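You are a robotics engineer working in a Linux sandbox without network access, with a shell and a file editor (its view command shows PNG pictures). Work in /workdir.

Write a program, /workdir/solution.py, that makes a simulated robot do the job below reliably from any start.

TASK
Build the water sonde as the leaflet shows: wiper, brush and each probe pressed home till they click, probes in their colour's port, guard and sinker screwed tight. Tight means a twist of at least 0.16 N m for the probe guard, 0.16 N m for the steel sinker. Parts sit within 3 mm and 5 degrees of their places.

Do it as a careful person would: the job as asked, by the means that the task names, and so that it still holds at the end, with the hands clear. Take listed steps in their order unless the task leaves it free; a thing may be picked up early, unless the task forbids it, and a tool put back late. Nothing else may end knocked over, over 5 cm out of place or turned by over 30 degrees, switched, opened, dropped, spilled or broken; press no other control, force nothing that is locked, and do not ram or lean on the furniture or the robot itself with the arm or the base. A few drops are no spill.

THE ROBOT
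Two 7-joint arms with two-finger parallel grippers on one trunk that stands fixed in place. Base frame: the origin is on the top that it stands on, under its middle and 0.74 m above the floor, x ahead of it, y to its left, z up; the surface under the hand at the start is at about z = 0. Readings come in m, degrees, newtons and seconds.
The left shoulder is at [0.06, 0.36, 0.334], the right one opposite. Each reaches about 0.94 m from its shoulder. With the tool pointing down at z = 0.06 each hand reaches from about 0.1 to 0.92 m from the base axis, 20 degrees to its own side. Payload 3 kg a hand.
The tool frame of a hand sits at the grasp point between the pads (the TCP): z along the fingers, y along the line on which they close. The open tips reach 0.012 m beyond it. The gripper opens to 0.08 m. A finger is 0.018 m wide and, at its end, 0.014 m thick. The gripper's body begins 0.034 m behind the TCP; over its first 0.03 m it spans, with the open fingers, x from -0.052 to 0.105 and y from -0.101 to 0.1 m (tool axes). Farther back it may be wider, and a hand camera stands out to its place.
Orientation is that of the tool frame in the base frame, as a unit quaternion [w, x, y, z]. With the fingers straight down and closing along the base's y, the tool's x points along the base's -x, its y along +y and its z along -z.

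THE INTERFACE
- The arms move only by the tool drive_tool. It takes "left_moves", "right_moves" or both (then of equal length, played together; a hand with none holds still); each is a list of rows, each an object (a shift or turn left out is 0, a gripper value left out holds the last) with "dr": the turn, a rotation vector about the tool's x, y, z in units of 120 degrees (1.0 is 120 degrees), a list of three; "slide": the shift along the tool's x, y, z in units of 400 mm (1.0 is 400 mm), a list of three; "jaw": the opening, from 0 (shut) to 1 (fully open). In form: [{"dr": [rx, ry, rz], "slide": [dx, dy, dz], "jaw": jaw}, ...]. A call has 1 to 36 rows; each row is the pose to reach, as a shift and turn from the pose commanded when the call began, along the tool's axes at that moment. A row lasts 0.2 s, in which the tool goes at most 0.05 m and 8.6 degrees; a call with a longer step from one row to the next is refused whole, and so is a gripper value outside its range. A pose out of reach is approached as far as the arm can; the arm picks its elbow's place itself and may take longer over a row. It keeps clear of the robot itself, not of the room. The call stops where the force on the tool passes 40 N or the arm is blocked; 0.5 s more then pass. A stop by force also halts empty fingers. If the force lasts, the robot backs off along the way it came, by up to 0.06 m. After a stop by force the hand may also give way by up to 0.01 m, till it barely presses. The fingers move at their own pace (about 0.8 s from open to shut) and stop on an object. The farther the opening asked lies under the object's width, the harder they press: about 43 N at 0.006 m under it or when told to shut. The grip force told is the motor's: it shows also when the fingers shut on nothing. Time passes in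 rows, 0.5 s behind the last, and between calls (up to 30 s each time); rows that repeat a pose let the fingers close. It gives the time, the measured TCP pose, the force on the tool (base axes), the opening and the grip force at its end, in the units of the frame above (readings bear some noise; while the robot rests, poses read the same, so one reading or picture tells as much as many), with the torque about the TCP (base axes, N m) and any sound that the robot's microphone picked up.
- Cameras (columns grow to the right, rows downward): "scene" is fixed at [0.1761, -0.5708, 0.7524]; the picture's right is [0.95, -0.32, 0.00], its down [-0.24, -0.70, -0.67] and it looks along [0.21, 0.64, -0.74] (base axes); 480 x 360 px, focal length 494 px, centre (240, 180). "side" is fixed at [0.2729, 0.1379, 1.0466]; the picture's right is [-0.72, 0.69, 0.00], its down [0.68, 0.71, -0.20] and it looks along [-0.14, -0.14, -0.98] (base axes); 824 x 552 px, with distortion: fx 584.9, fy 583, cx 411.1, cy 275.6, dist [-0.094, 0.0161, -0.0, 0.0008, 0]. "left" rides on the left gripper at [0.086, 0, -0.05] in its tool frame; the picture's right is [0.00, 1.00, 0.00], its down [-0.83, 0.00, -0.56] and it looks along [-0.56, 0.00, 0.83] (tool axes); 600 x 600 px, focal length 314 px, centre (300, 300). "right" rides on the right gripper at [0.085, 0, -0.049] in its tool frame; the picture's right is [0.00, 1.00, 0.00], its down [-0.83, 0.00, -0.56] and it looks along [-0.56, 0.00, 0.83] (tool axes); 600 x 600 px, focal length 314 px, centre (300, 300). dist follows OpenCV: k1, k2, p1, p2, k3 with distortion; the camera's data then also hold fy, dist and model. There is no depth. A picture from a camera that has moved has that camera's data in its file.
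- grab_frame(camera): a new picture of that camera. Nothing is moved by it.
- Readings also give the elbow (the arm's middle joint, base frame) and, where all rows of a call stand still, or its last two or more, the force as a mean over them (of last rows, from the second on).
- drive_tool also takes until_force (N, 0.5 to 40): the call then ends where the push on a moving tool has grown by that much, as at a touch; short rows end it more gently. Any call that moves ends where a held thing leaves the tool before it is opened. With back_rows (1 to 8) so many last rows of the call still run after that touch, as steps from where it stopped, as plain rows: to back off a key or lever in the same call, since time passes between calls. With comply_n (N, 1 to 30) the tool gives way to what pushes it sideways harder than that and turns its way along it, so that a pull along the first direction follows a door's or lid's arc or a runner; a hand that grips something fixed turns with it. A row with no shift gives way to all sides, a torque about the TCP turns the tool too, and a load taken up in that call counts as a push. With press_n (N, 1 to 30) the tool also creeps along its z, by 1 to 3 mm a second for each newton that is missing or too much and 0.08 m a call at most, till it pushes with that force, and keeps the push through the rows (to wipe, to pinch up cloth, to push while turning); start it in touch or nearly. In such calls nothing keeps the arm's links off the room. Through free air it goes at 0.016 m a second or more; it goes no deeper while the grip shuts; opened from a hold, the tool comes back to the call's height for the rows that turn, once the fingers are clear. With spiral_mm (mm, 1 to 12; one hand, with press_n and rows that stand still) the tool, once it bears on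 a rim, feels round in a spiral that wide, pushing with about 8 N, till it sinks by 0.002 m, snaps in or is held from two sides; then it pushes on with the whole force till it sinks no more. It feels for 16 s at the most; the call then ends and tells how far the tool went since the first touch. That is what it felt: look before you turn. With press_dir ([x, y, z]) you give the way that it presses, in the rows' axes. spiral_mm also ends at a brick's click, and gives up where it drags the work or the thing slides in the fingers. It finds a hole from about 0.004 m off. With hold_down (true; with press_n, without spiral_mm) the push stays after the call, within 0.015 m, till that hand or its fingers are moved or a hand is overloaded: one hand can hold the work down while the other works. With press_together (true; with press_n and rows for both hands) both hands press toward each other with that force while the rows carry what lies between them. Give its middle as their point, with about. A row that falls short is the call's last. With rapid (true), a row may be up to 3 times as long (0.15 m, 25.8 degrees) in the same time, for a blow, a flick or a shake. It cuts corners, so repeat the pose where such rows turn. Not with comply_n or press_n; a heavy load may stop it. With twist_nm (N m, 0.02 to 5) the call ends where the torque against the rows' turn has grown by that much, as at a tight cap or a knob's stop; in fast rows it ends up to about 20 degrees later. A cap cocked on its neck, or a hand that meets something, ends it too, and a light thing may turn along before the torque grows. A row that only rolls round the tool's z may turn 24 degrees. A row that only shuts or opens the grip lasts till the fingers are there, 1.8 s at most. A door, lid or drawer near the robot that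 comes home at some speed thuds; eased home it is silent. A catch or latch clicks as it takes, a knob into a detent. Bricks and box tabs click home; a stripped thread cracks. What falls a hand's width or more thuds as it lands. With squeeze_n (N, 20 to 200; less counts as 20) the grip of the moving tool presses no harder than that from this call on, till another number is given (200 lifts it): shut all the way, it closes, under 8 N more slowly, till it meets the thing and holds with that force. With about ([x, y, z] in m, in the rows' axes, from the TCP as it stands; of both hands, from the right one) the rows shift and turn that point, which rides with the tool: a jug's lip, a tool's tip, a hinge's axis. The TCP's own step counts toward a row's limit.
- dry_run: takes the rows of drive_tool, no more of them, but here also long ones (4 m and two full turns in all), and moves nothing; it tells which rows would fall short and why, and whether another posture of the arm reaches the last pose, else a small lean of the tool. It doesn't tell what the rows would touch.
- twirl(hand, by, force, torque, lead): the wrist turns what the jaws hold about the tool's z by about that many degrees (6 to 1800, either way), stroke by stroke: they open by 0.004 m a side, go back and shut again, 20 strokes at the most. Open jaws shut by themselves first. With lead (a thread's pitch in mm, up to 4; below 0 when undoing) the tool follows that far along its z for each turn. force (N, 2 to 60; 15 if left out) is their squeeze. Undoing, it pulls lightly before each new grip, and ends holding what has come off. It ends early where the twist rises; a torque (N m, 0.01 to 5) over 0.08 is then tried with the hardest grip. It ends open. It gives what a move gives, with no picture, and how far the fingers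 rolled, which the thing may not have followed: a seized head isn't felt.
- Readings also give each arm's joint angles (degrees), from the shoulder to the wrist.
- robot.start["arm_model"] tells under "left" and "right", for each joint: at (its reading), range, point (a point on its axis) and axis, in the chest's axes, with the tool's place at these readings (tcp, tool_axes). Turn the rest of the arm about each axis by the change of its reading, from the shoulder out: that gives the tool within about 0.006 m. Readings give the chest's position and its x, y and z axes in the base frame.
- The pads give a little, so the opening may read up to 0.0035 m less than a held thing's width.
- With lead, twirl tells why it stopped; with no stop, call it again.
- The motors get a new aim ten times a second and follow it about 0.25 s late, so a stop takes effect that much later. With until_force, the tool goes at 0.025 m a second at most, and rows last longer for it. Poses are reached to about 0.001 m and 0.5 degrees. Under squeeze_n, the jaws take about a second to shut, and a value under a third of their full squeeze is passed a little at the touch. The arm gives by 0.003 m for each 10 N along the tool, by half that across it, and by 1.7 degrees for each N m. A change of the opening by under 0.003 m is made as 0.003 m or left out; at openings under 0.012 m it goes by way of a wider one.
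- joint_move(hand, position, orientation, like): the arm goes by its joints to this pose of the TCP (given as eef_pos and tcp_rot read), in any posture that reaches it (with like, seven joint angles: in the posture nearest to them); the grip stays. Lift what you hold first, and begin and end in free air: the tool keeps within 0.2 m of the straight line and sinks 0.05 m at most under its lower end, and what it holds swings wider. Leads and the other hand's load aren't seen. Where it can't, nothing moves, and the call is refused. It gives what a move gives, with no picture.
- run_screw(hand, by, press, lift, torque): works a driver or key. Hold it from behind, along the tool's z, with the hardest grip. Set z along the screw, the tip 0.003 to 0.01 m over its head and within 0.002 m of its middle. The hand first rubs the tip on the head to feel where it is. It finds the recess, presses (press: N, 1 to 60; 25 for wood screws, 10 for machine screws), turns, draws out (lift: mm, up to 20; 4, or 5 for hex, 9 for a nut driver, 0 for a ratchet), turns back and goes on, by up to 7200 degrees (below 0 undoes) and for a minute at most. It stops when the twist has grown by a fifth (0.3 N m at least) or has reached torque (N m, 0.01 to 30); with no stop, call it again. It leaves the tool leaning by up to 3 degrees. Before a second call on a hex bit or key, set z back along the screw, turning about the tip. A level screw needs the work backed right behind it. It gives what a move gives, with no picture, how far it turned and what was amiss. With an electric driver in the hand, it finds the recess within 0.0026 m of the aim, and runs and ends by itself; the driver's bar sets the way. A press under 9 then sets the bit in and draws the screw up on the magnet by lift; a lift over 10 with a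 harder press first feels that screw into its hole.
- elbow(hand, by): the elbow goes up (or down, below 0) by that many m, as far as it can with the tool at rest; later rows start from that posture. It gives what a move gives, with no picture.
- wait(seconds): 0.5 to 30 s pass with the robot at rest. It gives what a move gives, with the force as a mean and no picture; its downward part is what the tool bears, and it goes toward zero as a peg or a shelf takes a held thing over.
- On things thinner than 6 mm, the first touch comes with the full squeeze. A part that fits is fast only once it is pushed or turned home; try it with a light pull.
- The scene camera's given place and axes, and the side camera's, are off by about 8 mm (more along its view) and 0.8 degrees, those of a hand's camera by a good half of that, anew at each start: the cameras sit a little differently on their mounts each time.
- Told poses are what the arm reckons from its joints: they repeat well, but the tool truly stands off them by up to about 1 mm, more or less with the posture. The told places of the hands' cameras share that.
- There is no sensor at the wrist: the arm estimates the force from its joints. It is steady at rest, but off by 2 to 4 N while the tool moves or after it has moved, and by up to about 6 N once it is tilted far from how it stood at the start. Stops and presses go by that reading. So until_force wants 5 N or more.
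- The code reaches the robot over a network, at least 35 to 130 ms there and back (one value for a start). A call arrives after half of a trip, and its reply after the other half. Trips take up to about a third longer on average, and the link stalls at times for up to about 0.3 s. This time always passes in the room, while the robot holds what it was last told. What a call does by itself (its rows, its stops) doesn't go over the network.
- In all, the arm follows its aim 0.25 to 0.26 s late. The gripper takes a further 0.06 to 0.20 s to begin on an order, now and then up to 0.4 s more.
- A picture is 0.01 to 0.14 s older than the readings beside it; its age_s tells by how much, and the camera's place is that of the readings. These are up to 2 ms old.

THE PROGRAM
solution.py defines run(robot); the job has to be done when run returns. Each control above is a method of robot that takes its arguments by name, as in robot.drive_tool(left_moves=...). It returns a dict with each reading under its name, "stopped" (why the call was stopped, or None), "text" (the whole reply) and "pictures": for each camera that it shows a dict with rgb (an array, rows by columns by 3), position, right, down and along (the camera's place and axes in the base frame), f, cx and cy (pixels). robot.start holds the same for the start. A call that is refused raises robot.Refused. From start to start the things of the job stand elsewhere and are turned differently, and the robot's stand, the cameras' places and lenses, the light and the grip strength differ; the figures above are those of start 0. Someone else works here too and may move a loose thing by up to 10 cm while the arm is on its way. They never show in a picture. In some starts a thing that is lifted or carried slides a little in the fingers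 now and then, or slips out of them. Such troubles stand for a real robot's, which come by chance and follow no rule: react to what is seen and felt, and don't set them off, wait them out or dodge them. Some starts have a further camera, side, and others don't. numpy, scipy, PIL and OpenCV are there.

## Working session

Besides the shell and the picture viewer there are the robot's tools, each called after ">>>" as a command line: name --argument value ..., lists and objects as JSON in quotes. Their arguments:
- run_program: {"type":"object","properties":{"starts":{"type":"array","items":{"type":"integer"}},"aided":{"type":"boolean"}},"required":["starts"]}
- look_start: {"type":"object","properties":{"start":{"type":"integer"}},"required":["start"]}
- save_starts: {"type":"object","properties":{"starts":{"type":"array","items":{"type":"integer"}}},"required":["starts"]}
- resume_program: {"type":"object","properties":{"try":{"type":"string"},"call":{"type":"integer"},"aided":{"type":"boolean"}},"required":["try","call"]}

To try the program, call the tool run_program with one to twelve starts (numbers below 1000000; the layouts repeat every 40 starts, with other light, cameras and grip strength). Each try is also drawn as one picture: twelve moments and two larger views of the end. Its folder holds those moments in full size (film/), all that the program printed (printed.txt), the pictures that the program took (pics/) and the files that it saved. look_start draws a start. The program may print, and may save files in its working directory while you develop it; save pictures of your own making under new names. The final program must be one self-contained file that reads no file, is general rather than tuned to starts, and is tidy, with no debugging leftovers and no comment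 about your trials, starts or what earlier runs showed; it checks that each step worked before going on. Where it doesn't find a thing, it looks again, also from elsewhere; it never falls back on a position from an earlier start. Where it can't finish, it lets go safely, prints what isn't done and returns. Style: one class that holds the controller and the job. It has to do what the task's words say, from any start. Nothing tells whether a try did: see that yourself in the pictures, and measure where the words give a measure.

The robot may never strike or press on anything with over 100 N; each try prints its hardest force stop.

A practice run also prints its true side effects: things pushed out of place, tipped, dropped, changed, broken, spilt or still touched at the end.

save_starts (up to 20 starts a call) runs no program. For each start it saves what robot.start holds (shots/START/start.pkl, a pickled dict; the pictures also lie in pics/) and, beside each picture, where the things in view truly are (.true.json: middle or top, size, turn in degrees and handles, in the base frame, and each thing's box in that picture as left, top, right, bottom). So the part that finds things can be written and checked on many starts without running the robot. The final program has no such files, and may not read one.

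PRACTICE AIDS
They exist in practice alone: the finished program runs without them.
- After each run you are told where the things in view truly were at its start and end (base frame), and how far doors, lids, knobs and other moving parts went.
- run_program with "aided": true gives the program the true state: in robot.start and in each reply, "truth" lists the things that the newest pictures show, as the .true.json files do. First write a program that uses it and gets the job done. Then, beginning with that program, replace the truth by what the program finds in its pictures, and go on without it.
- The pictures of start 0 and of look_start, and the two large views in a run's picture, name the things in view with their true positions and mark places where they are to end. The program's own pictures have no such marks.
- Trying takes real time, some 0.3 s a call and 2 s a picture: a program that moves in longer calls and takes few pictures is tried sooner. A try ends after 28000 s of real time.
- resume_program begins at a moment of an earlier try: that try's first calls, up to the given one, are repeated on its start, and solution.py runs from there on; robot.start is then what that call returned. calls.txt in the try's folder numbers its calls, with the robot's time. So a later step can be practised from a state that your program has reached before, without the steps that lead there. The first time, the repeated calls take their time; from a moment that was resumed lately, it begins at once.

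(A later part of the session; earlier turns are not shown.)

```bash
cd /workdir && cat src/move.py
```

```text
class SondeBuilder:
    """Drives one arm at a time, with the other one parked, and builds the sonde with it."""

    def __init__(self, robot):
        self.robot, self.reply = robot, robot.start
        self.troubles = (RuntimeError, robot.Refused)
        self.hand = self.held = None
        self.clicked = False
        self.things, self.built, self.lost = {}, [], set()
        self.seats, self.ports, self.casts, self.failures = {}, {}, {}, []
        self.corrections = {hand: np.eye(4) for hand in SHOULDERS}
        self.mounts = {hand: inv(self.tool(hand)) @ self.told_camera(robot.start["pictures"][hand])
                       for hand in SHOULDERS}

    def read(self, name, hand=None):
        return np.array(self.reply[f"{hand or self.hand}_{name}"])

    def tool(self, hand=None):
        pose = shift(*self.read("eef_pos", hand))
        pose[:3, :3] = Rotation.from_quat(np.roll(self.read("tcp_rot", hand), -1)).as_matrix()
        return pose

    # ---------------------------------------------------------------- the arm and its room

    @staticmethod
    def links(hand, joints):
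        """The poses of the elbow, the wrist and the tool for one set of joint readings or many."""
        q = (joints * MIRROR[hand]).T
        elbow = shift(*SHOULDERS[hand]) @ turn(Z, q[0]) @ turn(Y, q[1]) @ turn(Z, q[2]) @ shift(*UPPER_ARM)
        wrist = elbow @ turn(Y, q[3]) @ shift(*FOREARM)
        return elbow, wrist, wrist @ turn(Z, q[4]) @ turn(Y, q[5]) @ shift(*WRIST) @ turn(Z, q[6])

    @staticmethod
    def postures(hand, tool):
        """The joint readings that put the tool at this pose, for every few degrees of the last joint."""
        q7 = np.arange(*LIMITS[6], 3.0) * MIRROR[hand][6]
        wrist = tool @ turn(Z, -q7) @ shift(*-WRIST)
        reach = np.einsum("nji,nj->in", wrist[:, :3, :3], wrist[:, :3, 3] - SHOULDERS[hand])
        upper, fore, found = norm(UPPER_ARM), norm(FOREARM), []
        with np.errstate(invalid="ignore"):
            bend = np.arccos((norm(reach, axis=0) ** 2 - upper ** 2 - fore ** 2) / (2 * upper * fore))
            q4 = np.degrees(bend) + bearing(UPPER_ARM[[Z, X]]) - bearing(FOREARM[[Z, X]])
            chord = (turn(Y, -q4)[:, :3, :3] @ UPPER_ARM + FOREARM).T
            swing = np.degrees(np.arccos(chord[Z] / np.hypot(reach[X], reach[Z])))
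            for side, lean in itertools.product((1, -1), repeat=2):
                q6 = side * swing - bearing(reach[[Z, X]])
                q5 = bearing(chord) - bearing(np.einsum("nij,jn->in", turn(Y, q6)[:, :3, :3], reach))
                arm = wrist @ turn(Y, -q6) @ turn(Z, -q5) @ turn(Y, -q4)
                q2 = lean * np.degrees(np.arccos(arm[:, Z, Z]))
                q1, q3 = bearing(lean * arm[:, :2, Z].T), bearing((-lean * arm[:, Z, X], lean * arm[:, Z, Y]))
                found.append(np.column_stack([q1, q2, q3, q4, q5, q6, q7]))
            joints = wrap(np.vstack(found) * MIRROR[hand], LIMITS.mean(axis=1))
            return joints[((joints > LIMITS[:, 0] + 3) & (joints < LIMITS[:, 1] - 3)).all(axis=1)]

    def strain(self, hand, joints):
        """How awkward postures are: near limits, twisted, with a low elbow or with links near things."""
        margins = np.minimum(joints - LIMITS[:, 0], LIMITS[:, 1] - joints)
        elbow, wrist, _ = (pose[:, :3, 3] for pose in self.links(hand, joints))
        room = self.distance(np.linspace(elbow, wrist, 5).reshape(-1, 3), fixtures=KEEP_OUT[hand])
        room = np.minimum(room.reshape(5, -1).min(axis=0), wrist[:, Z])
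        return ((np.maximum(20 - margins, 0) ** 2).sum(axis=1) / 100 + (np.maximum(0.09 - room, 0) / 0.015) ** 2
                + (joints[:, 0] / 150) ** 2 + (joints[:, 2] / 70) ** 2 + (joints[:, 4] / 80) ** 4
                + (np.maximum(20 - joints[:, 5], 0) / 10) ** 2 + 3 * (0.66 - elbow[:, Z]))

    def posture(self, hand, tool):
        """The easiest way to hold the tool at this pose, as (strain, joint readings)."""
        joints = self.postures(hand, tool)
        if not len(joints):
            return np.inf, None
        strains = self.strain(hand, joints)
        return strains.min(), joints[strains.argmin()]

    def posture_near(self, tool, joints):
        found = self.postures(self.hand, tool)
        if not len(found):
            raise RuntimeError("a pose is out of reach")
        return found[norm(found - joints, axis=1).argmin()]

    @staticmethod
    def fingers(gap):
        return [(points + [0, gap / 2, 0]) * [1, side, 1] for points in FINGER for side in (1, -1)]

    def body(self, gap):
        """Points on the hand and on what it holds, in the tool's frame."""
        load = [place(inv(self.held.pose), corners_of(PARTS[self.held.name].pieces))] if self.held else []
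        return np.vstack([PALM] + self.fingers(gap) + load)

    @staticmethod
    def distance_to(solids, points):
        """For each point, the distance to the nearest of the (pose, pieces); 0.2 at most."""
        nearest = np.full(len(points), 0.2)
        for pose, pieces in solids:
            local = place(inv(pose), points)
            near = np.abs(local[:, :2]).max(axis=1) < 0.15 + max(p.half.max() for p in pieces)
            x, y, z = local[near].T
            for p in pieces:
                dx, dy = np.abs([x - p.at[X], y - p.at[Y]]) - p.half[:, None] + p.radius
                side = np.hypot(np.maximum(dx, 0), np.maximum(dy, 0)) - p.radius
                end = np.maximum(p.bottom - z, z - p.top)
                nearest[near] = np.minimum(nearest[near], np.hypot(np.maximum(side, 0), np.maximum(end, 0)))
        return nearest

    def distance(self, points, skip=(), fixtures=FIXTURES):
        things = [(pose, MODELS[name].pieces) for name, pose in self.things.items() if name not in skip]
        return self.distance_to(things + list(fixtures), points)

    # ---------------------------------------------------------------- moving

    def moves(self, changes, opening=None):
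        """The working hand's rows for changes that are each a shift and a rotation vector in the tool's axes."""
        rows = [{"slide": [float(v) / 0.4 for v in row[:3]], "dr": [float(v) / 120 for v in row[3:]]}
                for row in changes]
        if opening is not None:
            rows[0]["jaw"] = float(min(opening / FULL_OPENING, 1))
        return {f"{self.hand}_moves": rows}

    def drive(self, changes, opening=None, **options):
        """Plays rows and returns why the robot stopped, if it did."""
        self.reply = self.robot.drive_tool(**self.moves(changes, opening), **options)
        self.clicked |= any(sound in str(self.reply.get("heard")) for sound in ("snap", "click"))
        if self.held and opening is None and not self.holds(self.held.grip):
            raise RuntimeError("it slipped out of the fingers")
        return self.reply["stopped"]

    def holds(self, hold):
        gap = self.read("finger_gap")
        return gap > 0.001 and abs(gap - hold.width) < 0.0045

    def set_jaws(self, opening):
        self.drive(np.zeros((1, 6)), opening)

    def change_to(self, pose):
        change = inv(self.tool()) @ pose
        return np.r_[change[:3, 3], spin_of(change)]

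    def follow(self, *legs, opening=None):
        """Moves through free air along lists of poses, with a short rest at the end of each."""
        path, last = [], self.tool()
        for leg in legs:
            poses = np.array([last, *leg])
            steps = [max(np.divide(apart(a, b), (0.044, 7.5))) + 1e-6 for a, b in zip(poses, poses[1:])]
            marks = np.r_[0, np.cumsum(steps)]
            stops = np.linspace(0, marks[-1], int(marks[-1]) + 2)[1:]
            rows = np.tile(np.eye(4), (len(stops), 1, 1))
            rows[:, :3, :3] = Slerp(marks, Rotation.from_matrix(poses[:, :3, :3]))(stops).as_matrix()
            rows[:, :3, 3] = np.column_stack([np.interp(stops, marks, poses[:, axis, 3]) for axis in range(3)])
            path += [*rows] + [poses[-1]] * int(len(rows) > 1 and leg is not legs[-1])
            last = poses[-1]
        for start in range(0, len(path), 22):
            changes = [self.change_to(pose) for pose in path[start:start + 22]]
            if norm(changes[0][:3]) > 0.0495 or norm(changes[0][3:]) > 8.5:
                return False
            stopped = self.drive(changes, opening)
            if stopped:
                raise RuntimeError(stopped)
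        return max(np.divide(apart(self.tool(), last), (0.004, 2))) < 1

    def rise(self, height):
        if self.tool()[Z, 3] < height - 0.005:
            self.follow([shift(z=height - self.tool()[Z, 3]) @ self.tool()])

    def perch(self, tool):
        """The pose nearest to this one that is high above everything and well clear of the robot."""
        shoulder, wrist = SHOULDERS[self.hand][:2], place(tool, (0, 0, -0.15))[:2]
        span = norm(wrist - shoulder)
        x, y = shoulder + (wrist - shoulder) * np.clip(span, 0.36, 0.48) / span
        return shift(max(x, 0.25) - wrist[X], y - wrist[Y], HIGH - tool[Z, 3]) @ tool

    def swing(self, joints):
        """Moves by the joints, high above everything."""
        self.follow([shift(z=max(HIGH - 0.08 - self.tool()[Z, 3], 0)) @ self.tool(), self.perch(self.tool())])
        tool = self.links(self.hand, joints)[2]
        rotation = np.roll(Rotation.from_matrix(tool[:3, :3]).as_quat(), 1)
        self.reply = self.robot.joint_move(hand=self.hand, position=tool[:3, 3].tolist(),
                                           orientation=rotation.tolist(), like=np.float64(joints).tolist())

    def relax(self):
        """Brings the elbow back up when it has drifted into an awkward posture."""
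        now = self.read("joint angles")
        strain, joints = self.posture(self.hand, self.tool())
        if self.strain(self.hand, now[None])[0] > strain + 0.8:
            rise = np.diff(self.links(self.hand, np.array([now, joints]))[0][:, Z, 3])[0]
            if rise > 0.005:
                self.reply = self.robot.elbow(hand=self.hand, by=float(rise))

    def use(self, hand):
        """Makes this the working hand and parks the other one."""
        if hand != self.hand:
            self.hand = next(other for other in SHOULDERS if other != hand)
            self.swing(PARKED)
            self.hand = hand

    def route(self, target, joints):
        """Up, across as the joints would go but high enough to clear everything, and down."""
        across = self.links(self.hand, np.linspace(self.read("joint angles"), joints, 24))[2]
        across[0], across[-1] = self.tool(), target
        body = self.body(max(self.read("finger_gap"), 0.03))
        for height in np.arange(across[:, Z, 3].min(), 0.7, 0.02):
            across[:, Z, 3] = np.maximum(across[:, Z, 3], height)
            points = np.vstack([place(pose, body) for pose in across])
            if min(points[:, Z].min() - 0.02, self.distance(points, fixtures=()).min()) > 0.016:
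                break
        return across[:1], across[1:], [target]

    def can_follow(self, poses):
        changes = np.array([self.change_to(pose) for pose in poses])
        for last, spin in zip(changes[:, 3:], changes[1:, 3:]):
            if norm(spin - last) > 180:
                spin -= 360 * spin / norm(spin)
        return "fall short" not in self.robot.dry_run(**self.moves(changes))["text"]

    def travel(self, target, opening=None, depth=0.0):
        """Goes over everything to the target, in a posture from which the tool can sink by depth."""
        lowest = shift(z=-depth) @ target
        joints = self.posture(self.hand, lowest)[1]
        if joints is not None:
            self.relax()
            twisted = np.abs(joints - self.read("joint angles"))[[2, 4]].max() > 50
            for by_joints in (twisted, not twisted):
                with suppress(self.robot.Refused):
                    if by_joints:
                        self.swing(self.posture_near(self.perch(target), joints))
                    legs = self.route(target, self.posture_near(target, joints))
                    if self.can_follow([*np.vstack(legs), lowest]) and self.follow(*legs, opening=opening):
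                        return
        self.failures.append((self.hand, lowest))
        raise RuntimeError("a pose is out of reach")

    def reach(self, target, force=7):
        """Moves slowly straight to the target or until something is touched, and tells whether it was."""
        change = self.change_to(target)
        count = min(int(max(norm(change[:3]) / 0.004, norm(change[3:]) / 4)) + 1, 36)
        return bool(self.drive(np.linspace(0, change, count + 1)[1:], until_force=force))

    def lower(self, depth, force=7):
        return self.reach(shift(z=-depth) @ self.tool(), force)

    def press(self, force, rows, **options):
        """Pushes straight down with this force."""
        down = -self.tool()[Z, :3]
        self.drive(np.zeros((rows, 6)), press_n=force, press_dir=down.tolist(), **options)

    def roll(self, degrees, step=23.0, lead=0.0, **options):
        """Turns the tool about its z, following a thread's lead, and returns how far it went."""
        count = min(int(abs(degrees) / step) + 1, 36)
        degrees = np.clip(degrees, -step * count, step * count)
        before = self.tool()
        stopped = self.drive(np.linspace(0, [0, 0, lead * degrees / 360, 0, 0, degrees], count + 1)[1:], **options)
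        return wrap(bearing((inv(before) @ self.tool())[:2, X]), degrees / 2), stopped
```

```bash
cd /workdir && cat src/see.py
```

```text
    # ---------------------------------------------------------------- seeing

    def look(self):
        """Takes a picture with the working hand's camera."""
        picture = self.robot.grab_frame(camera=self.hand)["pictures"][self.hand]
        return self.make_view(picture, self.hand, self.read("finger_gap"))

    @staticmethod
    def told_camera(picture):
        pose = shift(*picture["position"])
        axes = np.column_stack([picture["right"], picture["down"], picture["along"]])
        pose[:3, :3] = Rotation.from_matrix(axes).as_matrix()
        return pose

    def make_view(self, picture, hand, gap):
        """A picture without colour cast, with the fingers masked and the table's brightness mapped."""
        told = self.told_camera(picture)
        view = Record(hand=hand, told=told, tool=told @ inv(self.mounts[hand]), f=picture["f"],
                      centre=np.array([picture["cx"], picture["cy"]]) - 0.5, cues={})
        rgb = cv2.GaussianBlur(picture["rgb"].astype(np.float32), (0, 0), 0.7) + 2
        hidden = np.zeros(rgb.shape[:2], np.uint8)
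        palm = np.array([(x, y, -0.0325) for x in (-0.032, 0.032) for y in (-0.101, 0.101)])
        for points in self.fingers(gap) + [palm]:
            outline = self.project(view, place(view.tool, points))
            cv2.fillConvexPoly(hidden, cv2.convexHull(outline.round().astype(np.int32)), 1)
        margin = 5 if hand in self.seats else 25
        view.clear = cv2.dilate(hidden, np.ones((margin, margin), np.uint8)) == 0

        grey = rgb.mean(axis=2)
        plain = view.clear & (np.abs(grey - cv2.blur(grey, (9, 9))) < 0.04 * grey)
        plain &= (grey > 0.6 * np.median(grey[plain])) & (rgb.max(axis=2) < 250)
        cast = self.casts.setdefault(hand, np.median(rgb[plain] / grey[plain, None], axis=0))
        view.rgb = rgb / cast
        view.grey = view.rgb.mean(axis=2)
        share = plain.astype(np.float32)
        view.light = ((cv2.blur(share * view.grey, (151, 151)) + 0.02 * np.median(view.grey[plain]))
                      / (cv2.blur(share, (151, 151)) + 0.02))
        return view

    def camera(self, view):
        return view.told @ self.corrections[view.hand]

    def project(self, view, points):
        local = place(inv(self.camera(view)), points)
        return local[..., :2] / np.maximum(local[..., 2:], 0.005) * view.f + view.centre

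    @staticmethod
    def sample(image, pixels):
        return cv2.remap(image, pixels.astype(np.float32), None, cv2.INTER_LINEAR)

    @staticmethod
    def cue(view, name):
        """Where the view shows a colour: 1 for yes, -1 for no and 0 behind the fingers.
        The cue 'edges' is the gradient of the log brightness instead."""
        if name not in view.cues:
            red, green, blue = cv2.split(view.rgb)
            if name == "edges":
                level = cv2.GaussianBlur(np.log(view.grey + 0.1 * view.light), (0, 0), 0.8)
                view.cues[name] = np.dstack(np.gradient(level)[::-1]) * view.clear[..., None]
                return view.cues[name]
            if name == "dark":
                value = (0.45 - view.grey / view.light) / 0.12
            elif name == "cream":
                warmth = cv2.blur((red - blue) / (red + blue), (3, 3))
                value = np.minimum((warmth - 0.022) / 0.012, (view.grey / view.light - 0.6) / 0.1)
                value = cv2.morphologyEx(value, cv2.MORPH_CLOSE, np.ones((5, 5), np.uint8))
            else:
                hue, saturation = HUES[name]
                chroma = (red - (green + blue) / 2 + 0.866j * (green - blue)) * np.exp(-1j * np.radians(hue))
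                strength = (chroma.real - 2 * np.abs(chroma.imag)).astype(np.float32)
                peak = cv2.dilate(strength, np.ones((5, 5), np.uint8))
                value = 4 * strength / np.maximum(peak, saturation * view.grey + 0.06 * view.light) - 2
            view.cues[name] = (np.clip(value, -1, 1) * view.clear).astype(np.float32)
        return view.cues[name]

    def outlines(self, view, model, pose):
        """The pieces of a model as (weight, polygon in the picture), from far to near."""
        height = place(inv(pose), self.camera(view)[:3, 3])[Z]
        drawn = [p for p in model.pieces if p.weight is not None]
        if not drawn:
            return []
        drawn.sort(key=lambda p: -abs(height - (p.bottom + p.top) / 2))
        pixels = self.project(view, place(pose, [p.corners for p in drawn])).astype(np.float32)
        return [(p.weight, cv2.convexHull(corners)[:, 0]) for p, corners in zip(drawn, pixels)]

    def edge_matcher(self, view, model):
        """A function that rates how well the view's edges run along the model's outline at a pose."""
        slopes = self.cue(view, "edges")

        def match(pose):
            values = []
            for weight, outline in self.outlines(view, model, pose):
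                if weight > 0:
                    loop = np.vstack([outline, outline[:1]])
                    along = np.r_[0, np.cumsum(norm(np.diff(loop, axis=0), axis=1))]
                    stops = np.linspace(0, along[-1], 48, endpoint=False)
                    points = np.column_stack([np.interp(stops, along, side) for side in loop.T])
                    tangent = np.roll(points, -1, axis=0) - np.roll(points, 1, axis=0)
                    tangent /= norm(tangent, axis=1, keepdims=True) + 1e-9
                    slope = self.sample(slopes, points[None])[0]
                    across = np.abs(slope[:, 0] * tangent[:, 1] - slope[:, 1] * tangent[:, 0])
                    lengthwise = np.abs((slope * tangent).sum(axis=1))
                    values.append(np.mean((across - lengthwise) / (across + lengthwise + 0.03)))
            return np.mean(values)

        return match

    def area_matcher(self, view, name, pose, reach):
        """A function that rates how well the model covers its colour at poses within reach of this one.
        A dark thing is also rated by the sharpness of its silhouette, which its shadow lacks."""
        model, eye, middle = MODELS[name], self.camera(view)[:3, 3], self.middle(name, pose)
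        pixels = np.vstack([outline for _, outline in self.outlines(view, model, pose)]).clip(-100, 700)
        band = 2 + 0.08 * np.ptp(pixels, axis=0).min()
        border = band + reach * view.f / norm(middle - eye)
        corner = pixels.min(axis=0) - border
        extent = pixels.max(axis=0) + border - corner
        scale = min(4, 220 / extent.max())
        size = tuple(int(side) + 1 for side in extent * scale)

        def polygon(outline):
            return np.round((outline - corner) * scale * 16).astype(np.int32)

        def cut_out(cue):
            window = cv2.warpAffine(self.cue(view, cue), np.c_[scale * np.eye(2), -scale * corner], size)
            for other, where in self.things.items():
                centre = self.middle(other, where)
                if other != name and norm((centre - eye)[:2]) < norm((middle - eye)[:2]) and 2 * centre[Z] > middle[Z]:
                    for _, outline in self.outlines(view, MODELS[other], where):
                        cv2.fillConvexPoly(window, polygon(outline), 0, shift=4)
            return window

        colour, outflow = cut_out(model.cue), None
        if model.cue == "dark":
            slopes = cut_out("edges")
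            slopes /= norm(slopes, axis=2, keepdims=True) + 0.06
            outflow = np.gradient(slopes[..., 0], axis=1) + np.gradient(slopes[..., 1], axis=0)

        def match(trial):
            canvas = np.zeros(colour.shape, np.float32)
            polygons = [(weight, polygon(outline)) for weight, outline in self.outlines(view, model, trial)]
            cv2.polylines(canvas, [points for _, points in polygons], True, -1, int(2 * band * scale) + 1, shift=4)
            for weight, points in polygons:
                cv2.fillConvexPoly(canvas, points, weight, shift=4)
            inside, outside = np.maximum(canvas, 0), np.maximum(-canvas, 0)
            area = (np.vdot(inside, colour) / (inside.sum() + 1) - np.vdot(outside, colour) / (outside.sum() + 1)) / 2
            if outflow is None:
                return area
            girth = cv2.arcLength(cv2.convexHull(np.vstack([points for _, points in polygons])), True) / 16
            return 0.3 * area + 0.7 * outflow[canvas >= 0.1].sum() / girth

        return match

    def rater(self, name, pose, views, reach):
        """A function that rates from 0 to 1 how well poses near this one fit the views that show it."""
        model, matchers, shown = MODELS[name], [], 0
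        corners = place(pose, [p.corners for p in model.pieces if p.weight and p.weight > 0])
        for view in views:
            share = self.sample(view.clear.astype(np.float32), self.project(view, corners)).mean()
            if share > 0.1:
                shown += share
                matchers.append(self.edge_matcher(view, model) if model.cue == "edges"
                                else self.area_matcher(view, name, pose, reach))
        return lambda trial: sum(match(trial) for match in matchers) / max(shown, min(len(views), 1.5))

    def middle(self, name, pose=None):
        return place(self.things[name] if pose is None else pose, (0, 0, MODELS[name].pieces[-1].top / 2))

    def rate(self, name, pose, views):
        return self.rater(name, pose, views, 0)(pose)

    def fit(self, name, pose, views, reach, pivot=None, freedoms=None, stiffness=0.0):
        """Refines a pose against the views and returns (rating, pose). The pose moves by the listed
        freedoms (three shifts, three turns) of the pivot frame; by default it slides on the table."""
        model = MODELS[name]
        corners = corners_of(model.pieces)
        if pivot is None:
            pivot = shift(*place(pose, corners).mean(axis=0))
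            freedoms = [0, 1] if abs(pose[Z, Z]) > 0.99 and not model.symmetry else [0, 1, 5]
        units = np.where(np.array(freedoms) < 3, 1, 2 / np.ptp(corners, axis=0).max())
        rate, local = self.rater(name, pose, views, 2 * reach), inv(pivot) @ pose

        def moved(values):
            vector = np.zeros(6)
            vector[freedoms] = values * units
            return pivot @ motion(vector) @ local

        def loss(values):
            return stiffness * (values @ values) - rate(moved(values))

        count = len(freedoms)
        steps = np.linspace(-reach, reach, 9 if model.cue == "edges" else 3)
        values = min((np.r_[a, b, np.zeros(count - 2)] for a in steps for b in steps), key=loss)
        for size in (steps[1] - steps[0]) * np.array([0.5, 0.15]):
            simplex = values + np.vstack([np.zeros(count), size * np.eye(count)])
            result = minimize(loss, values, method="Nelder-Mead", options=dict(
                initial_simplex=simplex, xatol=size / 20, fatol=1, maxfev=50 * count))
            values = result.x
        return -result.fun, moved(values)

    @staticmethod
    def grid(centre, radius, step, height):
        offsets = np.arange(-radius, radius + step / 2, step)
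        x, y = np.meshgrid(centre[X] + offsets, centre[Y] + offsets)
        return np.dstack([x, y, np.full_like(x, height)])

    @staticmethod
    def peaks(evidence, points, spacing, count):
        """The grid points of the highest local maxima."""
        kernel = np.ones((2 * int(spacing) + 3,) * 2, np.uint8)
        tops = (evidence >= cv2.dilate(evidence, kernel)) & (evidence > np.median(evidence) + 1e-3)
        return points[tops][np.argsort(-evidence[tops])[:count]]

    def seeds(self, name, rest, views, centre, radius):
        """Places near the centre where the views agree that such a thing might lie."""
        model = MODELS[name]
        corners = place(rest, np.vstack([p.corners for p in model.pieces if p.weight and p.weight > 0]))
        size = np.sort(np.ptp(corners, axis=0))[1]
        if model.cue == "edges":
            step, face = 0.0015, model.pieces[-1]
            points = self.grid(centre, radius, step, corners[:, Z].max())
            evidence = np.zeros(points.shape[:2], np.float32)
            for view in views:
                level = self.sample(np.log(view.grey + 0.1 * view.light), self.project(view, points))
                slope = np.nan_to_num(np.dstack(np.gradient(level)[::-1]))
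                for angle in np.radians(np.arange(0, 360, 20)):
                    ray = np.array([np.cos(angle), np.sin(angle)], np.float32)
                    across, lengthwise = np.abs(slope @ ray), np.abs(slope @ (ray[::-1] * np.float32([-1, 1])))
                    evidence += cv2.warpAffine((across - lengthwise) / (across + lengthwise + 0.03),
                                               np.c_[np.eye(2), -ray * face.radius / step], evidence.shape)
        else:
            step = max(0.002, size / 20)
            points = self.grid(centre, radius, step, corners[:, Z].mean())
            evidence = np.mean([np.maximum(self.sample(self.cue(view, model.cue), self.project(view, points)), 0)
                                for view in views], axis=0) ** 2
        evidence[norm(points[..., :2] - centre[:2], axis=2) > radius] = 0
        evidence[evidence > 0] *= self.is_free(name, points[evidence > 0])
        if model.cue != "edges":
            evidence = cv2.GaussianBlur(evidence, (0, 0), size / step / 3)
        return [shift(*(seed - corners.mean(axis=0))[:2]) for seed in self.peaks(evidence, points, size / step / 2, 6)]

    def is_free(self, name, points):
        """Which points are where a thing of this name can be: not inside another, nor behind the robot."""
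        return (self.distance(points, (name, "rack")) > 0) & (points[:, X] > 0.03) | name.endswith("ring")

    def ends(self, name, pose, views):
        """For a lying thing, the best place along its axis as it is, and the best one end for end."""
        length = MODELS[name].pieces[-1].top
        rate = self.rater(name, pose, views, length / 2)
        return [max((pose @ shift(z=along) @ way for along in np.linspace(-0.35, 0.35, 29) * length), key=rate)
                for way in (UPRIGHT, shift(z=length) @ turn(X, 180))]

    def find(self, name, views, centre, radius, rests=None):
        """The best (rating, pose) for a thing that rests within radius of the centre."""
        model, found = MODELS[name], [(0.0, None)]
        corners = corners_of(model.pieces)
        core = 0.8 * corners + 0.2 * corners.mean(axis=0)
        size = np.sort(np.ptp(corners, axis=0))
        reach = min(size[1] / 3, 0.012)
        for rest in rests or model.rests:
            yaws = range(0, model.symmetry if abs(rest[Z, Z]) > 0.99 else 360, 20) or [0]
            steps = np.array([-1, 0, 1]) * size[1] / 5 if size[1] > 0.05 else [0]
            middle, guesses = shift(*self.middle(name, rest)[:2]), []
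            for seed in self.seeds(name, rest, views, np.asarray(centre), radius):
                rate = self.rater(name, seed @ rest, views, size[2] / 2)
                for yaw in yaws:
                    poses = [shift(x, y) @ seed @ middle @ turn(Z, yaw) @ inv(middle) @ rest for x in steps for y in steps]
                    guesses.append(max(((rate(pose), pose) for pose in poses), key=first))
            fits = [self.fit(name, guess, views, reach) for _, guess in sorted(guesses, key=first)[-5:]]
            if fits and abs(rest[Z, Z]) < 0.9:
                fits += [self.fit(name, guess, views, reach / 3) for guess in self.ends(name, max(fits, key=first)[1], views)]
            found += [(rating * self.is_free(name, place(pose, core)).all(), pose) for rating, pose in fits]
        return max(found, key=first)
```

```bash
cd /workdir && cat src/job.py
```

```text
    # ---------------------------------------------------------------- finding the things

    def look_from(self, tool):
        self.travel(tool, FULL_OPENING)
        return self.look()

    def look_over(self, point, aside, height=0.33):
        """A picture of a place from a little to its side, with a calibrated hand that gets there easily."""
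        span = {hand: norm(point[:2] - SHOULDERS[hand][:2]) for hand in self.seats}
        self.use(min(span, key=lambda hand: abs(span[hand] - 0.4) - 0.25 * (hand == self.hand)))
        way = point[:2] - SHOULDERS[self.hand][:2]
        yaw = bearing(way)
        spot = place(shift(*SHOULDERS[self.hand][:2]) @ turn(Z, yaw), (np.clip(norm(way), 0.33, 0.62), aside, height))
        spot[X] = max(spot[X], 0.22)
        return self.look_from(pointing(spot, yaw, -10))

    def find_rings(self, views):
        """The five port rings by colour, from the view that shows them best; None if none shows them."""
        step, best = 0.0015, (0.3, None, None)
        radii = step * np.hypot(*np.mgrid[-22:23, -22:23])
        circle = np.uint8(np.abs(radii - PORT_CIRCLE) < 0.003)
        zones = [(radii > inner) & (radii < outer) for inner, outer in ((0.005, 0.008), (-1, 0.003), (0.01, 0.013))]
        ring = sum(weight * zone / zone.sum() for weight, zone in zip((0.5, -0.2, -0.3), zones))
        for view in views:
            points = self.grid(view.tool[:3, 3], 0.34, step, HEAD)
            pixels = self.project(view, points)
            layers = [cv2.filter2D(self.sample(self.cue(view, colour), pixels), -1, ring) for colour in COLOURS]
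            evidence = np.min([cv2.dilate(layer, circle) for layer in layers], axis=0)
            if evidence.max() > best[0]:
                best = evidence.max(), view, points[evidence > 0.9 * evidence.max()][0]
        _, view, centre = best
        found = {colour: self.find(f"{colour} ring", [view], centre, 0.045) for colour in COLOURS} if view else {}
        if found and all(rating > 0.15 for rating, _ in found.values()):
            return {colour: pose[:3, 3] for colour, (_, pose) in found.items()}
        return None

    def calibrate(self, rings):
        """Looks at the rings from all round, then solves for the camera's mount and the sonde's pose."""
        hand, centre = self.hand, np.mean(list(rings.values()), axis=0)
        angles = {colour: bearing(centre - ring) for colour, ring in rings.items()}
        yaw = np.degrees(np.angle(np.exp(5j * np.radians(list(angles.values()))).sum())) / 5
        ports = {colour: turn(Z, 72 * round((angle - yaw) / 72)) @ shift(-PORT_CIRCLE)
                 for colour, angle in angles.items()}
        values, sightings = np.r_[np.zeros(6), centre[:2], np.radians(yaw)], []

        def adopt(values):
            self.corrections[hand] = motion(values[:6])
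            self.things["sonde"] = motion([*values[6:8], 0, 0, 0, values[8]])
            return {colour: place(self.things["sonde"] @ port, (0, 0, HEAD)) for colour, port in ports.items()}

        def errors(values):
            rings = adopt(values)
            misses = [self.project(view, rings[colour]) - pixel for view, colour, pixel in sightings]
            return np.r_[np.ravel(misses), values[:3] / 0.012, values[3:6] / 0.025]

        for roll, height, aside in CALIBRATION:
            rings, heading = adopt(values), bearing(centre - SHOULDERS[hand]) - roll * MIRROR[hand][6]
            view = self.look_from(pointing((*values[6:8], height), heading) @ shift(aside, aside))
            for colour, ring in rings.items():
                rating, pose = self.find(f"{colour} ring", [view], ring, 0.02)
                if rating > 0.4:
                    sightings.append((view, colour, self.project(view, pose[:3, 3])))
            values = least_squares(errors, values, x_scale=0.001, loss="soft_l1").x
        if len(sightings) < 15 or np.median(np.abs(errors(values))) > 1.5:
            raise RuntimeError("the port rings are not seen clearly")
        self.seats[hand], self.ports = self.things["sonde"], ports

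    def find_leaflet(self, views):
        """Notes the leaflet's easel, which the arms must keep away from."""
        poses = [shift(x, y) @ self.things["sonde"] @ MODELS["leaflet"].rests[0]
                 for x in np.arange(0.08, 0.3, 0.04) for y in np.arange(-0.25, 0.26, 0.05)]
        pose = max(poses, key=lambda pose: self.rate("leaflet", pose, views))
        for _ in range(2):
            rating, pose = self.fit("leaflet", pose, views, 0.03)
        if rating > 0.2:
            self.things["leaflet"] = pose
            self.things["easel"] = pose @ inv(MODELS["leaflet"].rests[0]) @ shift(0.195)

    def find_rack(self, views, centre, radius):
        """Finds the probes that stand in the rack by their colours, and the wiper in the remaining cell."""
        names = [name for name in PARTS if name.endswith("probe") and name not in self.built]
        rating, anchor = self.find(names[-1], views, centre, radius, PARTS[names[-1]].rests[:1])
        if rating < SEEN:
            return
        racks = [shift(*anchor[:2, 3]) @ turn(Z, yaw) @ shift(*-cell[:2])
                 for cell in RACK_CELLS[:3] for yaw in range(0, 360, 3)]
        sleeves = np.array([place(rack, RACK_CELLS) for rack in racks]).reshape(-1, 1, 3)
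        sleeves = sleeves + np.linspace((0, 0, 0.03), (0, 0, 0.06), 5)
        evidence = np.stack([sum(self.sample(self.cue(view, PARTS[name].cue), self.project(view, sleeves)).sum(axis=1)
                                 for view in views).reshape(len(racks), -1) for name in names], axis=1)
        best = np.argmax([table[linear_sum_assignment(-table)].sum() for table in evidence])
        rack, cells = racks[best], list(linear_sum_assignment(-evidence[best])[1])
        found = {}
        for name, cell in zip(names, cells):
            rating, pose = self.fit(name, shift(*place(rack, RACK_CELLS[cell])), views, 0.004)
            if rating > SEEN:
                self.note(name, pose)
                found[cell] = complex(*pose[:2, 3])
        if len(found) > 2:
            seen, ideal = np.array(list(found.values())), RACK_CELLS[list(found)] @ (1, 1j, 0)
            yaw = np.angle(np.vdot(ideal - ideal.mean(), seen - seen.mean()))
            middle = np.mean(seen - ideal * np.exp(1j * yaw))
            self.things["rack"] = motion([middle.real, middle.imag, 0, 0, 0, yaw])
        if len(found) == len(COLOURS) and "wiper" not in self.built:
            pose = shift(*place(self.things["rack"], np.delete(RACK_CELLS, cells, axis=0)[0]))
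            if self.rate("wiper", pose, views) > SEEN:
                self.note("wiper", pose)

    def note(self, name, pose):
        self.things[name] = pose
        self.lost.discard(name)

    def recognise(self, name, views, centre, radius):
        """Notes a part if the views show it within radius of the centre."""
        if name in RACKED:
            self.find_rack(views, centre, radius + 0.1)
        if name in self.lost or name not in RACKED:
            rating, pose = self.find(name, views, centre, radius)
            if rating > SEEN:
                self.note(name, pose)

    def survey(self):
        """Finds the sonde, calibrates each hand that reaches it, and finds everything round it."""
        views = []
        for hand, ahead in itertools.product(SHOULDERS, (0.27, 0.36)):
            if hand not in self.seats and (ahead == 0.27 or not self.seats and hand == "right"):
                self.use(hand)
                own = [self.look_from(pointing((ahead, y, 0.43), 0, -10)) for y in SURVEY[hand]]
                rings = self.find_rings(own)
                if rings and max(norm(ring - SHOULDERS[hand]) for ring in rings.values()) < 0.75:
                    self.calibrate(rings)
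                    views += own
        if not self.seats:
            raise RuntimeError("the sonde is not found")
        centre = self.things["sonde"][:3, 3]
        self.lost = set(PARTS)
        self.find_leaflet(views)
        self.find_rack(views, centre, WORKSPACE)
        for name in ("guard", "brush", "sinker"):
            self.recognise(name, views, centre, WORKSPACE)

    def locate(self, name):
        """Looks for a part where it was last, then in ever wider circles."""
        self.lost.add(name)
        sonde = self.things["sonde"][:3, 3]
        last = self.middle(name) if name in self.things else sonde
        places = [last, last] + [sonde + (x, y, 0) for x, y in ((0, -0.2), (0, 0.2), (-0.12, 0), (0.12, -0.3))]
        for count, point in enumerate(places):
            views = [self.look_over(point, aside, 0.43 if count else 0.33) for aside in (-0.05, 0.05)]
            self.recognise(name, views, point, 0.3 if count else 0.13)
            if name not in self.lost:
                for other in set(self.things) & set(PARTS) - {name, *self.built, *RACKED}:
                    if norm(self.middle(other) - self.middle(name)) < 0.25:
                        self.recognise(other, views, self.middle(other), 0.12)
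                return
        raise RuntimeError("it is not found")

    # ---------------------------------------------------------------- planning

    def home(self, name, hand):
        """The pose of a part once it is built in, as this hand reckons it."""
        port = self.ports.get(PARTS[name].cue, turn(Z, 90))
        return self.seats[hand] @ port @ shift(z=PARTS[name].home)

    def effort(self, hand, tool, gap, name):
        """The cost of having the hand at this pose: its strain, its nearness to other things, and failures there."""
        points = place(tool, np.vstack([PALM] + self.fingers(gap)))
        room = self.distance(points, (name,), KEEP_OUT[hand]).min() if points[:, Z].min() > 0.0015 else 0
        if room < 0.001:
            return np.inf
        failures = sum(who == hand and max(np.divide(apart(tool, pose), (0.03, 40))) < 1 for who, pose in self.failures)
        return self.posture(hand, tool)[0] + 0.012 / room + 3 * failures

    def grasps(self, name, pose, goal):
        """Ways to take a part from above and turn it to the goal's attitude, cheapest first,
        each with the tool's pose in the part's frame."""
        model, found = PARTS[name], []
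        for hold, tilt in itertools.product(model.grips, TILTS):
            fingers, in_cage = np.vstack(self.fingers(hold.opening)), name == "guard" and hold.rough
            outside = PALM if in_cage else np.vstack([PALM, fingers])
            for spin in set(np.mod(hold.spins, 360)):
                tool = pose @ shift(*hold.point) @ turn(Z, spin) @ turn(Y, 180 - tilt)
                askew = abs(tool[Z, Y])
                if slant(tool) < 57 and askew < 0.6 and not (in_cage and pose[Z, Z] > 0.9):
                    lift = np.clip(0.002 - place(tool, fingers)[:, Z].min(), 0, 0.009)
                    local = inv(pose) @ shift(z=lift) @ tool
                    final = slant(self.rolled(name, goal, local) @ local)
                    if final < 100 and self.distance_to([(UPRIGHT, model.pieces)], place(local, outside)).min() > 0.001:
                        found.append(Record(pose=local, tilt=tilt, grip=hold, cost=hold.cost + final / 12 + 5 * askew))
        return sorted(found, key=lambda grasp: grasp.cost)

    @staticmethod
    def rolled(name, pose, grasp):
        """A part's pose rolled about its axis, as its symmetry allows, so that the tool points down the most."""
        poses = pose @ turn(Z, np.arange(0, 360, PARTS[name].symmetry or 5))
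        return poses[(poses @ grasp)[:, Z, Z].argmin()]

    def best_goal(self, name, hand, grasp, goals):
        """The easiest of some (cost, pose) goals for this grasp, turned as the part's symmetry allows. Where the hand
        would be too low, a part that is only set down may be let go a little early."""
        model, options, fingers = PARTS[name], [], np.vstack(self.fingers(grasp.grip.width + 0.008))
        for cost, goal in goals:
            spins = range(0, 360, 30 if len(goals) > 1 else model.symmetry or 9)
            poses = goal @ turn(Z, np.array(spins)) if goal[Z, Z] > 0.9 else [self.rolled(name, goal, grasp.pose)]
            for tool in np.array(poses) @ grasp.pose:
                if place(tool, np.vstack([PALM, fingers]))[:, Z].min() < 0.002:
                    tool = min(tool @ turn(Y, 12), tool @ turn(Y, -12), key=slant)
                    tool = shift(z=np.clip(0.002 - place(tool, np.vstack([PALM, fingers]))[:, Z].min(), 0, 0.01)) @ tool
                effort = self.effort(hand, tool, grasp.grip.width + 0.006, name)
                options.append((cost + effort, tool @ inv(grasp.pose)))
        return min(options, key=first)

    def plan(self, name, goals=None):
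        """The easiest hand and grasp to take a part to one of the goals, or else home; None if all are bad."""
        pose, best, goal_costs = self.things[name], Record(cost=WORST + len(self.failures), grasp=None), {}
        if not goals and pose[Z, Z] < 0.9 and name not in RACKED:
            return None
        for grasp, hand in itertools.product(self.grasps(name, pose, goals[0][1] if goals else UPRIGHT), self.seats):
            if not goals and (grasp.grip.rough or name == "guard" and grasp.tilt):
                continue
            cost, kind = grasp.cost + 0.7 * (hand != self.hand), (hand, id(grasp.grip), grasp.tilt)
            if cost + goal_costs.get(kind, 0) < best.cost:
                cost += self.effort(hand, pose @ grasp.pose, grasp.grip.opening, name)
                if cost < best.cost and kind not in goal_costs:
                    goal_costs[kind] = self.best_goal(name, hand, grasp, goals or [(0, self.home(name, hand))])[0]
                if cost + goal_costs.get(kind, 0) < best.cost:
                    best = Record(cost=cost + goal_costs[kind], hand=hand, grasp=grasp, goals=goals)
        return best if best.grasp else None

    def free_spots(self, name):
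        """Bare places on the top near the sonde, on the side away from the rack, that a hand reaches well."""
        sonde = self.things["sonde"][:3, 3]
        points = self.grid(sonde, 0.26, 0.02, 0.02)
        room = self.distance(points.reshape(-1, 3), (name,)).reshape(points.shape[:2])
        span = np.min([np.abs(norm(points[..., :2] - SHOULDERS[hand][:2], axis=2) - 0.44)
                       for hand in self.seats], axis=0)
        rack = self.things.get("rack", shift(y=1))[:3, 3] - sonde
        usable = (room > 0.065) & ((points - sonde) @ rack < 0.5 * rack @ rack)
        merit = np.float32(usable * (1 + np.minimum(room, 0.15) - np.maximum(span, 0.1) - span / 10))
        return [shift(*spot[:2]) for spot in self.peaks(merit, points, 1, 4)]

    def plan_aside(self, name):
        """A plan to stand a part on a free spot or, failing that, to lay it where it is then easy to take."""
        spots, (upright, side, *_) = self.free_spots(name), PARTS[name].rests
        plan = spots and name not in RACKED and self.plan(name, [(0, spot @ upright) for spot in spots])
        if plan and plan.cost < EASY + 3:
            return plan
        grasps = [grasp for grasp in self.grasps(name, side, upright) if name == "brush" or not grasp.grip.rough][:16]
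        goals = [(min(grasp.cost + self.effort(hand, pose @ grasp.pose, grasp.grip.opening, name)
                      for grasp in grasps for hand in self.seats), pose)
                 for pose in (spot @ turn(Z, yaw) @ side for spot in spots for yaw in range(0, 360, 45))]
        goals = [(cost - min(map(first, goals)), pose) for cost, pose in goals if cost < WORST]
        laid = goals and self.plan(name, goals)
        return laid if laid and not (plan and plan.cost < laid.cost + 4) else plan

    # ---------------------------------------------------------------- handling the parts

    def pick(self, name, plan):
        """Looks at the part from just above, takes it and lifts it."""
        grasp, pose = plan.grasp, self.things[name]
        self.use(plan.hand)
        for _ in range(3):
            self.travel(shift(z=HOVER) @ pose @ grasp.pose, grasp.grip.opening, HOVER)
            rating, seen = self.fit(name, pose, [self.look()], 0.005)
            error, pose = apart(pose @ grasp.pose, seen @ grasp.pose)[0], seen
            if rating < SEEN or error > 0.015:
                self.lost.add(name)
                raise RuntimeError("it is not where it was")
            if error < 0.003:
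                break
        self.things[name] = pose
        self.lost.add(name)
        if any(self.reach(shift(z=height) @ pose @ grasp.pose, 8) for height in (0.03, 0)):
            raise RuntimeError("the hand met something on its way down")
        self.set_jaws(0)
        if not self.holds(grasp.grip):
            raise RuntimeError("the fingers missed it")
        offset = inv(self.tool()) @ self.things.pop(name)
        offset = shift(y=-place(offset, grasp.grip.point)[Y]) @ offset
        self.held = Record(name=name, pose=inv(offset), grip=grasp.grip)
        self.follow([shift(z=0.02) @ self.tool()], [shift(z=HOVER) @ self.tool()])

    def load(self):
        """The pose of the held part."""
        return self.tool() @ inv(self.held.pose)

    def let_go(self):
        """Opens the fingers a little round the held part and notes where it is."""
        self.note(self.held.name, self.load())
        width, self.held = self.held.grip.width, None
        self.set_jaws(width + 0.008)

    def check_hold(self):
        """Looks at the held part to learn how it sits in the fingers."""
        name, tool = self.held.name, self.tool()
        rating, pose = self.fit(name, self.load(), [self.look()], 0.003, tool,
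                                [1, 2, 5] if PARTS[name].symmetry else [1, 2], 1000)
        if rating > SEEN:
            self.held.pose = inv(pose) @ tool

    def put_down(self, goals):
        cost, goal = self.best_goal(self.held.name, self.hand, self.held, goals)
        if cost > WORST:
            raise RuntimeError("there is no place to put it down")
        self.travel(shift(z=HOVER) @ goal @ self.held.pose, depth=HOVER)
        if not self.lower(HOVER + 0.012, 6):
            raise RuntimeError("the top was not felt under it")
        self.press(2, 3)
        self.let_go()
        self.rise(self.tool()[Z, 3] + HOVER)

    def fetch(self, name):
        """Takes a part so that it can be built in, first standing it up or moving it to a better place."""
        for _ in range(4):
            if name in self.lost or name not in RACKED:
                self.locate(name)
            plan = self.plan(name)
            aside = None if plan and plan.cost < EASY else self.plan_aside(name)
            if plan and not (aside and aside.cost + 3 < plan.cost):
                return self.pick(name, plan)
            if not aside:
                break
            self.pick(name, aside)
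            self.put_down(aside.goals)
        raise RuntimeError("there is no way to take it")

    def height_over_home(self):
        return self.load()[Z, 3] - PARTS[self.held.name].home

    def offer(self):
        """Carries the held part over its seat and lowers it until it touches."""
        name = self.held.name
        cost, goal = self.best_goal(name, self.hand, self.held, [self.home(name, self.hand)])
        if cost > WORST:
            raise RuntimeError("its seat cannot be reached with this grasp")
        top = max([HEAD] + [PARTS[other].home + PARTS[other].pieces[-1].top for other in self.built]) - goal[Z, 3]
        self.travel(shift(z=top + 0.025) @ goal @ self.held.pose, depth=top + 0.025)
        self.check_hold()
        self.clicked = False
        for height in sorted({top + 0.008, PARTS[name].entry + 0.008, -0.004}, reverse=True):
            if self.height_over_home() > height + 0.004 and self.reach(shift(z=height) @ goal @ self.held.pose):
                return

    def push_harder(self):
        """Takes the sideways load off a part that is pressed in its seat, and pushes on in small steps."""
        for _ in range(6):
            force = self.read("force")
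            if self.clicked or self.drive([self.change_to(shift(*0.00015 * force[:2], -0.001) @ self.tool())]):
                return

    def click_home(self):
        """Presses the offered part into its seat until it clicks."""
        entry = PARTS[self.held.name].entry
        self.press(30, 8)
        if not self.clicked and self.height_over_home() > entry - 0.003:
            self.press(5, 4)
            self.press(30, 4, spiral_mm=4)
        if not self.clicked and self.height_over_home() < entry - 0.003:
            self.push_harder()
        self.press(2, 6)
        if not self.clicked or self.height_over_home() > 0.005:
            raise RuntimeError("it did not click home")

    def straighten(self, name, grasp):
        """Takes up the play of the wiper's shaft, so that the brush sits square over the sonde's middle."""
        for _ in range(4):
            rating, seen = self.fit(name, self.things[name], [self.look()], 0.004)
            goal = self.home(name, self.hand)
            goal = min(goal, goal @ turn(Z, 180), key=lambda pose: apart(pose, seen)[1])
            self.things[name] = seen
            if rating < SEEN or max(np.divide(apart(seen, goal), (0.0013, 2))) < 1:
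                return
            self.set_jaws(grasp.grip.opening)
            if not any(self.reach(shift(z=height) @ seen @ grasp.pose) for height in (0.02, 0.001)):
                self.set_jaws(0)
                self.reach(shift(z=0.001) @ goal @ grasp.pose)
                self.set_jaws(grasp.grip.opening)
            self.rise(self.tool()[Z, 3] + HOVER)

    def start_thread(self):
        """Feels for the thread until the offered part holds on to it under a light pull."""
        for attempt in range(4):
            if attempt:
                self.lower(self.height_over_home() + 0.002)
                self.press(10, 4, spiral_mm=4)
            self.press(2, 3)
            if self.lower(-0.006, 8):
                return self.press(2, 4)
        raise RuntimeError("it did not find its thread")

    def take_for_stroke(self, name, turned):
        """Winds the open hand back and grips the part on its thread. Returns the roll that is left."""
        model, hold, (begin, end) = PARTS[name], PARTS[name].grips[0], STROKE[self.hand]
        self.set_jaws(hold.opening)
        self.roll((begin - self.read("joint angles")[6]) * MIRROR[self.hand][6])
        point = place(self.home(name, self.hand), hold.point + (0, 0, model.lead * max(THREAD_TURNS - turned / 360, 0)))
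        self.follow([pointing(point, bearing(self.tool()[:2, Y]) - 90)])
        self.set_jaws(0)
        if not self.holds(hold):
            self.lost.add(name)
            raise RuntimeError("it is not on its thread")
        return abs(end - self.read("joint angles")[6])

    def screw_tight(self, name):
        """Turns the part down its thread until it twice resists a twist well above the one asked for."""
        model, hold = PARTS[name], PARTS[name].grips[0]
        point = place(self.home(name, self.hand), hold.point + (0, 0, THREAD_TURNS * model.lead))
        if self.tool()[Z, Z] > -0.999 or norm(self.tool()[:3, 3] - point) > 0.01:
            self.rise(self.tool()[Z, 3] + HOVER)
            self.travel(pointing(point + (0, 0, HOVER), bearing(point - SHOULDERS[self.hand])), FULL_OPENING, HOVER)
            self.lower(HOVER, 8)
        turned, left, resisted = 0.0, 0.0, False
        while turned < 360 * (THREAD_TURNS + 2):
            if left < 15 or resisted:
                left = self.take_for_stroke(name, turned)
            free = 360 * THREAD_TURNS - 70 - turned
            fast = free > 15 and not resisted
            went, stopped = self.roll(min(left, free) if fast else left, 23 if fast else 4, model.lead, twist_nm=TWIST)
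            if stopped and resisted and went < 20:
                return self.set_jaws(hold.opening)
            turned, left, resisted = turned + went, left - went, bool(stopped)
        raise RuntimeError("it does not get tight")

    def recover(self, name):
        """Frees the hand after a trouble and lifts it clear, with the part if it still holds it."""
        if self.held and not self.holds(self.held.grip):
            self.let_go()
            self.lost.add(name)
        elif not self.held and self.read("grasp_force") > 5:
            self.set_jaws(self.read("finger_gap") + 0.012)
        self.rise(min(self.tool()[Z, 3] + 0.1, HIGH))

    def build_in(self, name):
        """One step of the leaflet, begun again from where things are if something goes wrong."""
        seated, trouble = False, None
        for _ in range(ATTEMPTS):
            try:
                if trouble:
                    self.recover(name)
                if not seated or name in self.lost:
                    if not self.held:
                        self.fetch(name)
                    self.offer()
                    self.start_thread() if PARTS[name].lead else self.click_home()
                    seated = self.held
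                    self.let_go()
                if PARTS[name].lead:
                    self.screw_tight(name)
                self.things[name] = shift(z=PARTS[name].home - self.things[name][Z, 3]) @ self.things[name]
                self.rise(self.tool()[Z, 3] + HOVER)
                if PARTS[name].symmetry:
                    self.straighten(name, seated)
                return self.built.append(name)
            except self.troubles as error:
                trouble = f"{name}: {error}"
                print("Trouble with the", trouble)
        raise RuntimeError(trouble)

    def withdraw(self):
        """Sets down what is still held and takes the hand away."""
        try:
            if self.held and self.holds(self.held.grip):
                self.rise(self.tool()[Z, 3] + HOVER)
                self.put_down(self.free_spots(self.held.name))
            self.rise(HIGH)
        except self.troubles as error:
            print("Trouble in withdrawing:", error)

    def work(self):
        try:
            self.survey()
            for name in PARTS:
                self.build_in(name)
            print("The sonde is built.")
        except self.troubles as error:
            print(f"Stopped ({error}). Not built in:", ", ".join(name for name in PARTS if name not in self.built))
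        self.withdraw()


def run(robot):
    SondeBuilder(robot).work()
```

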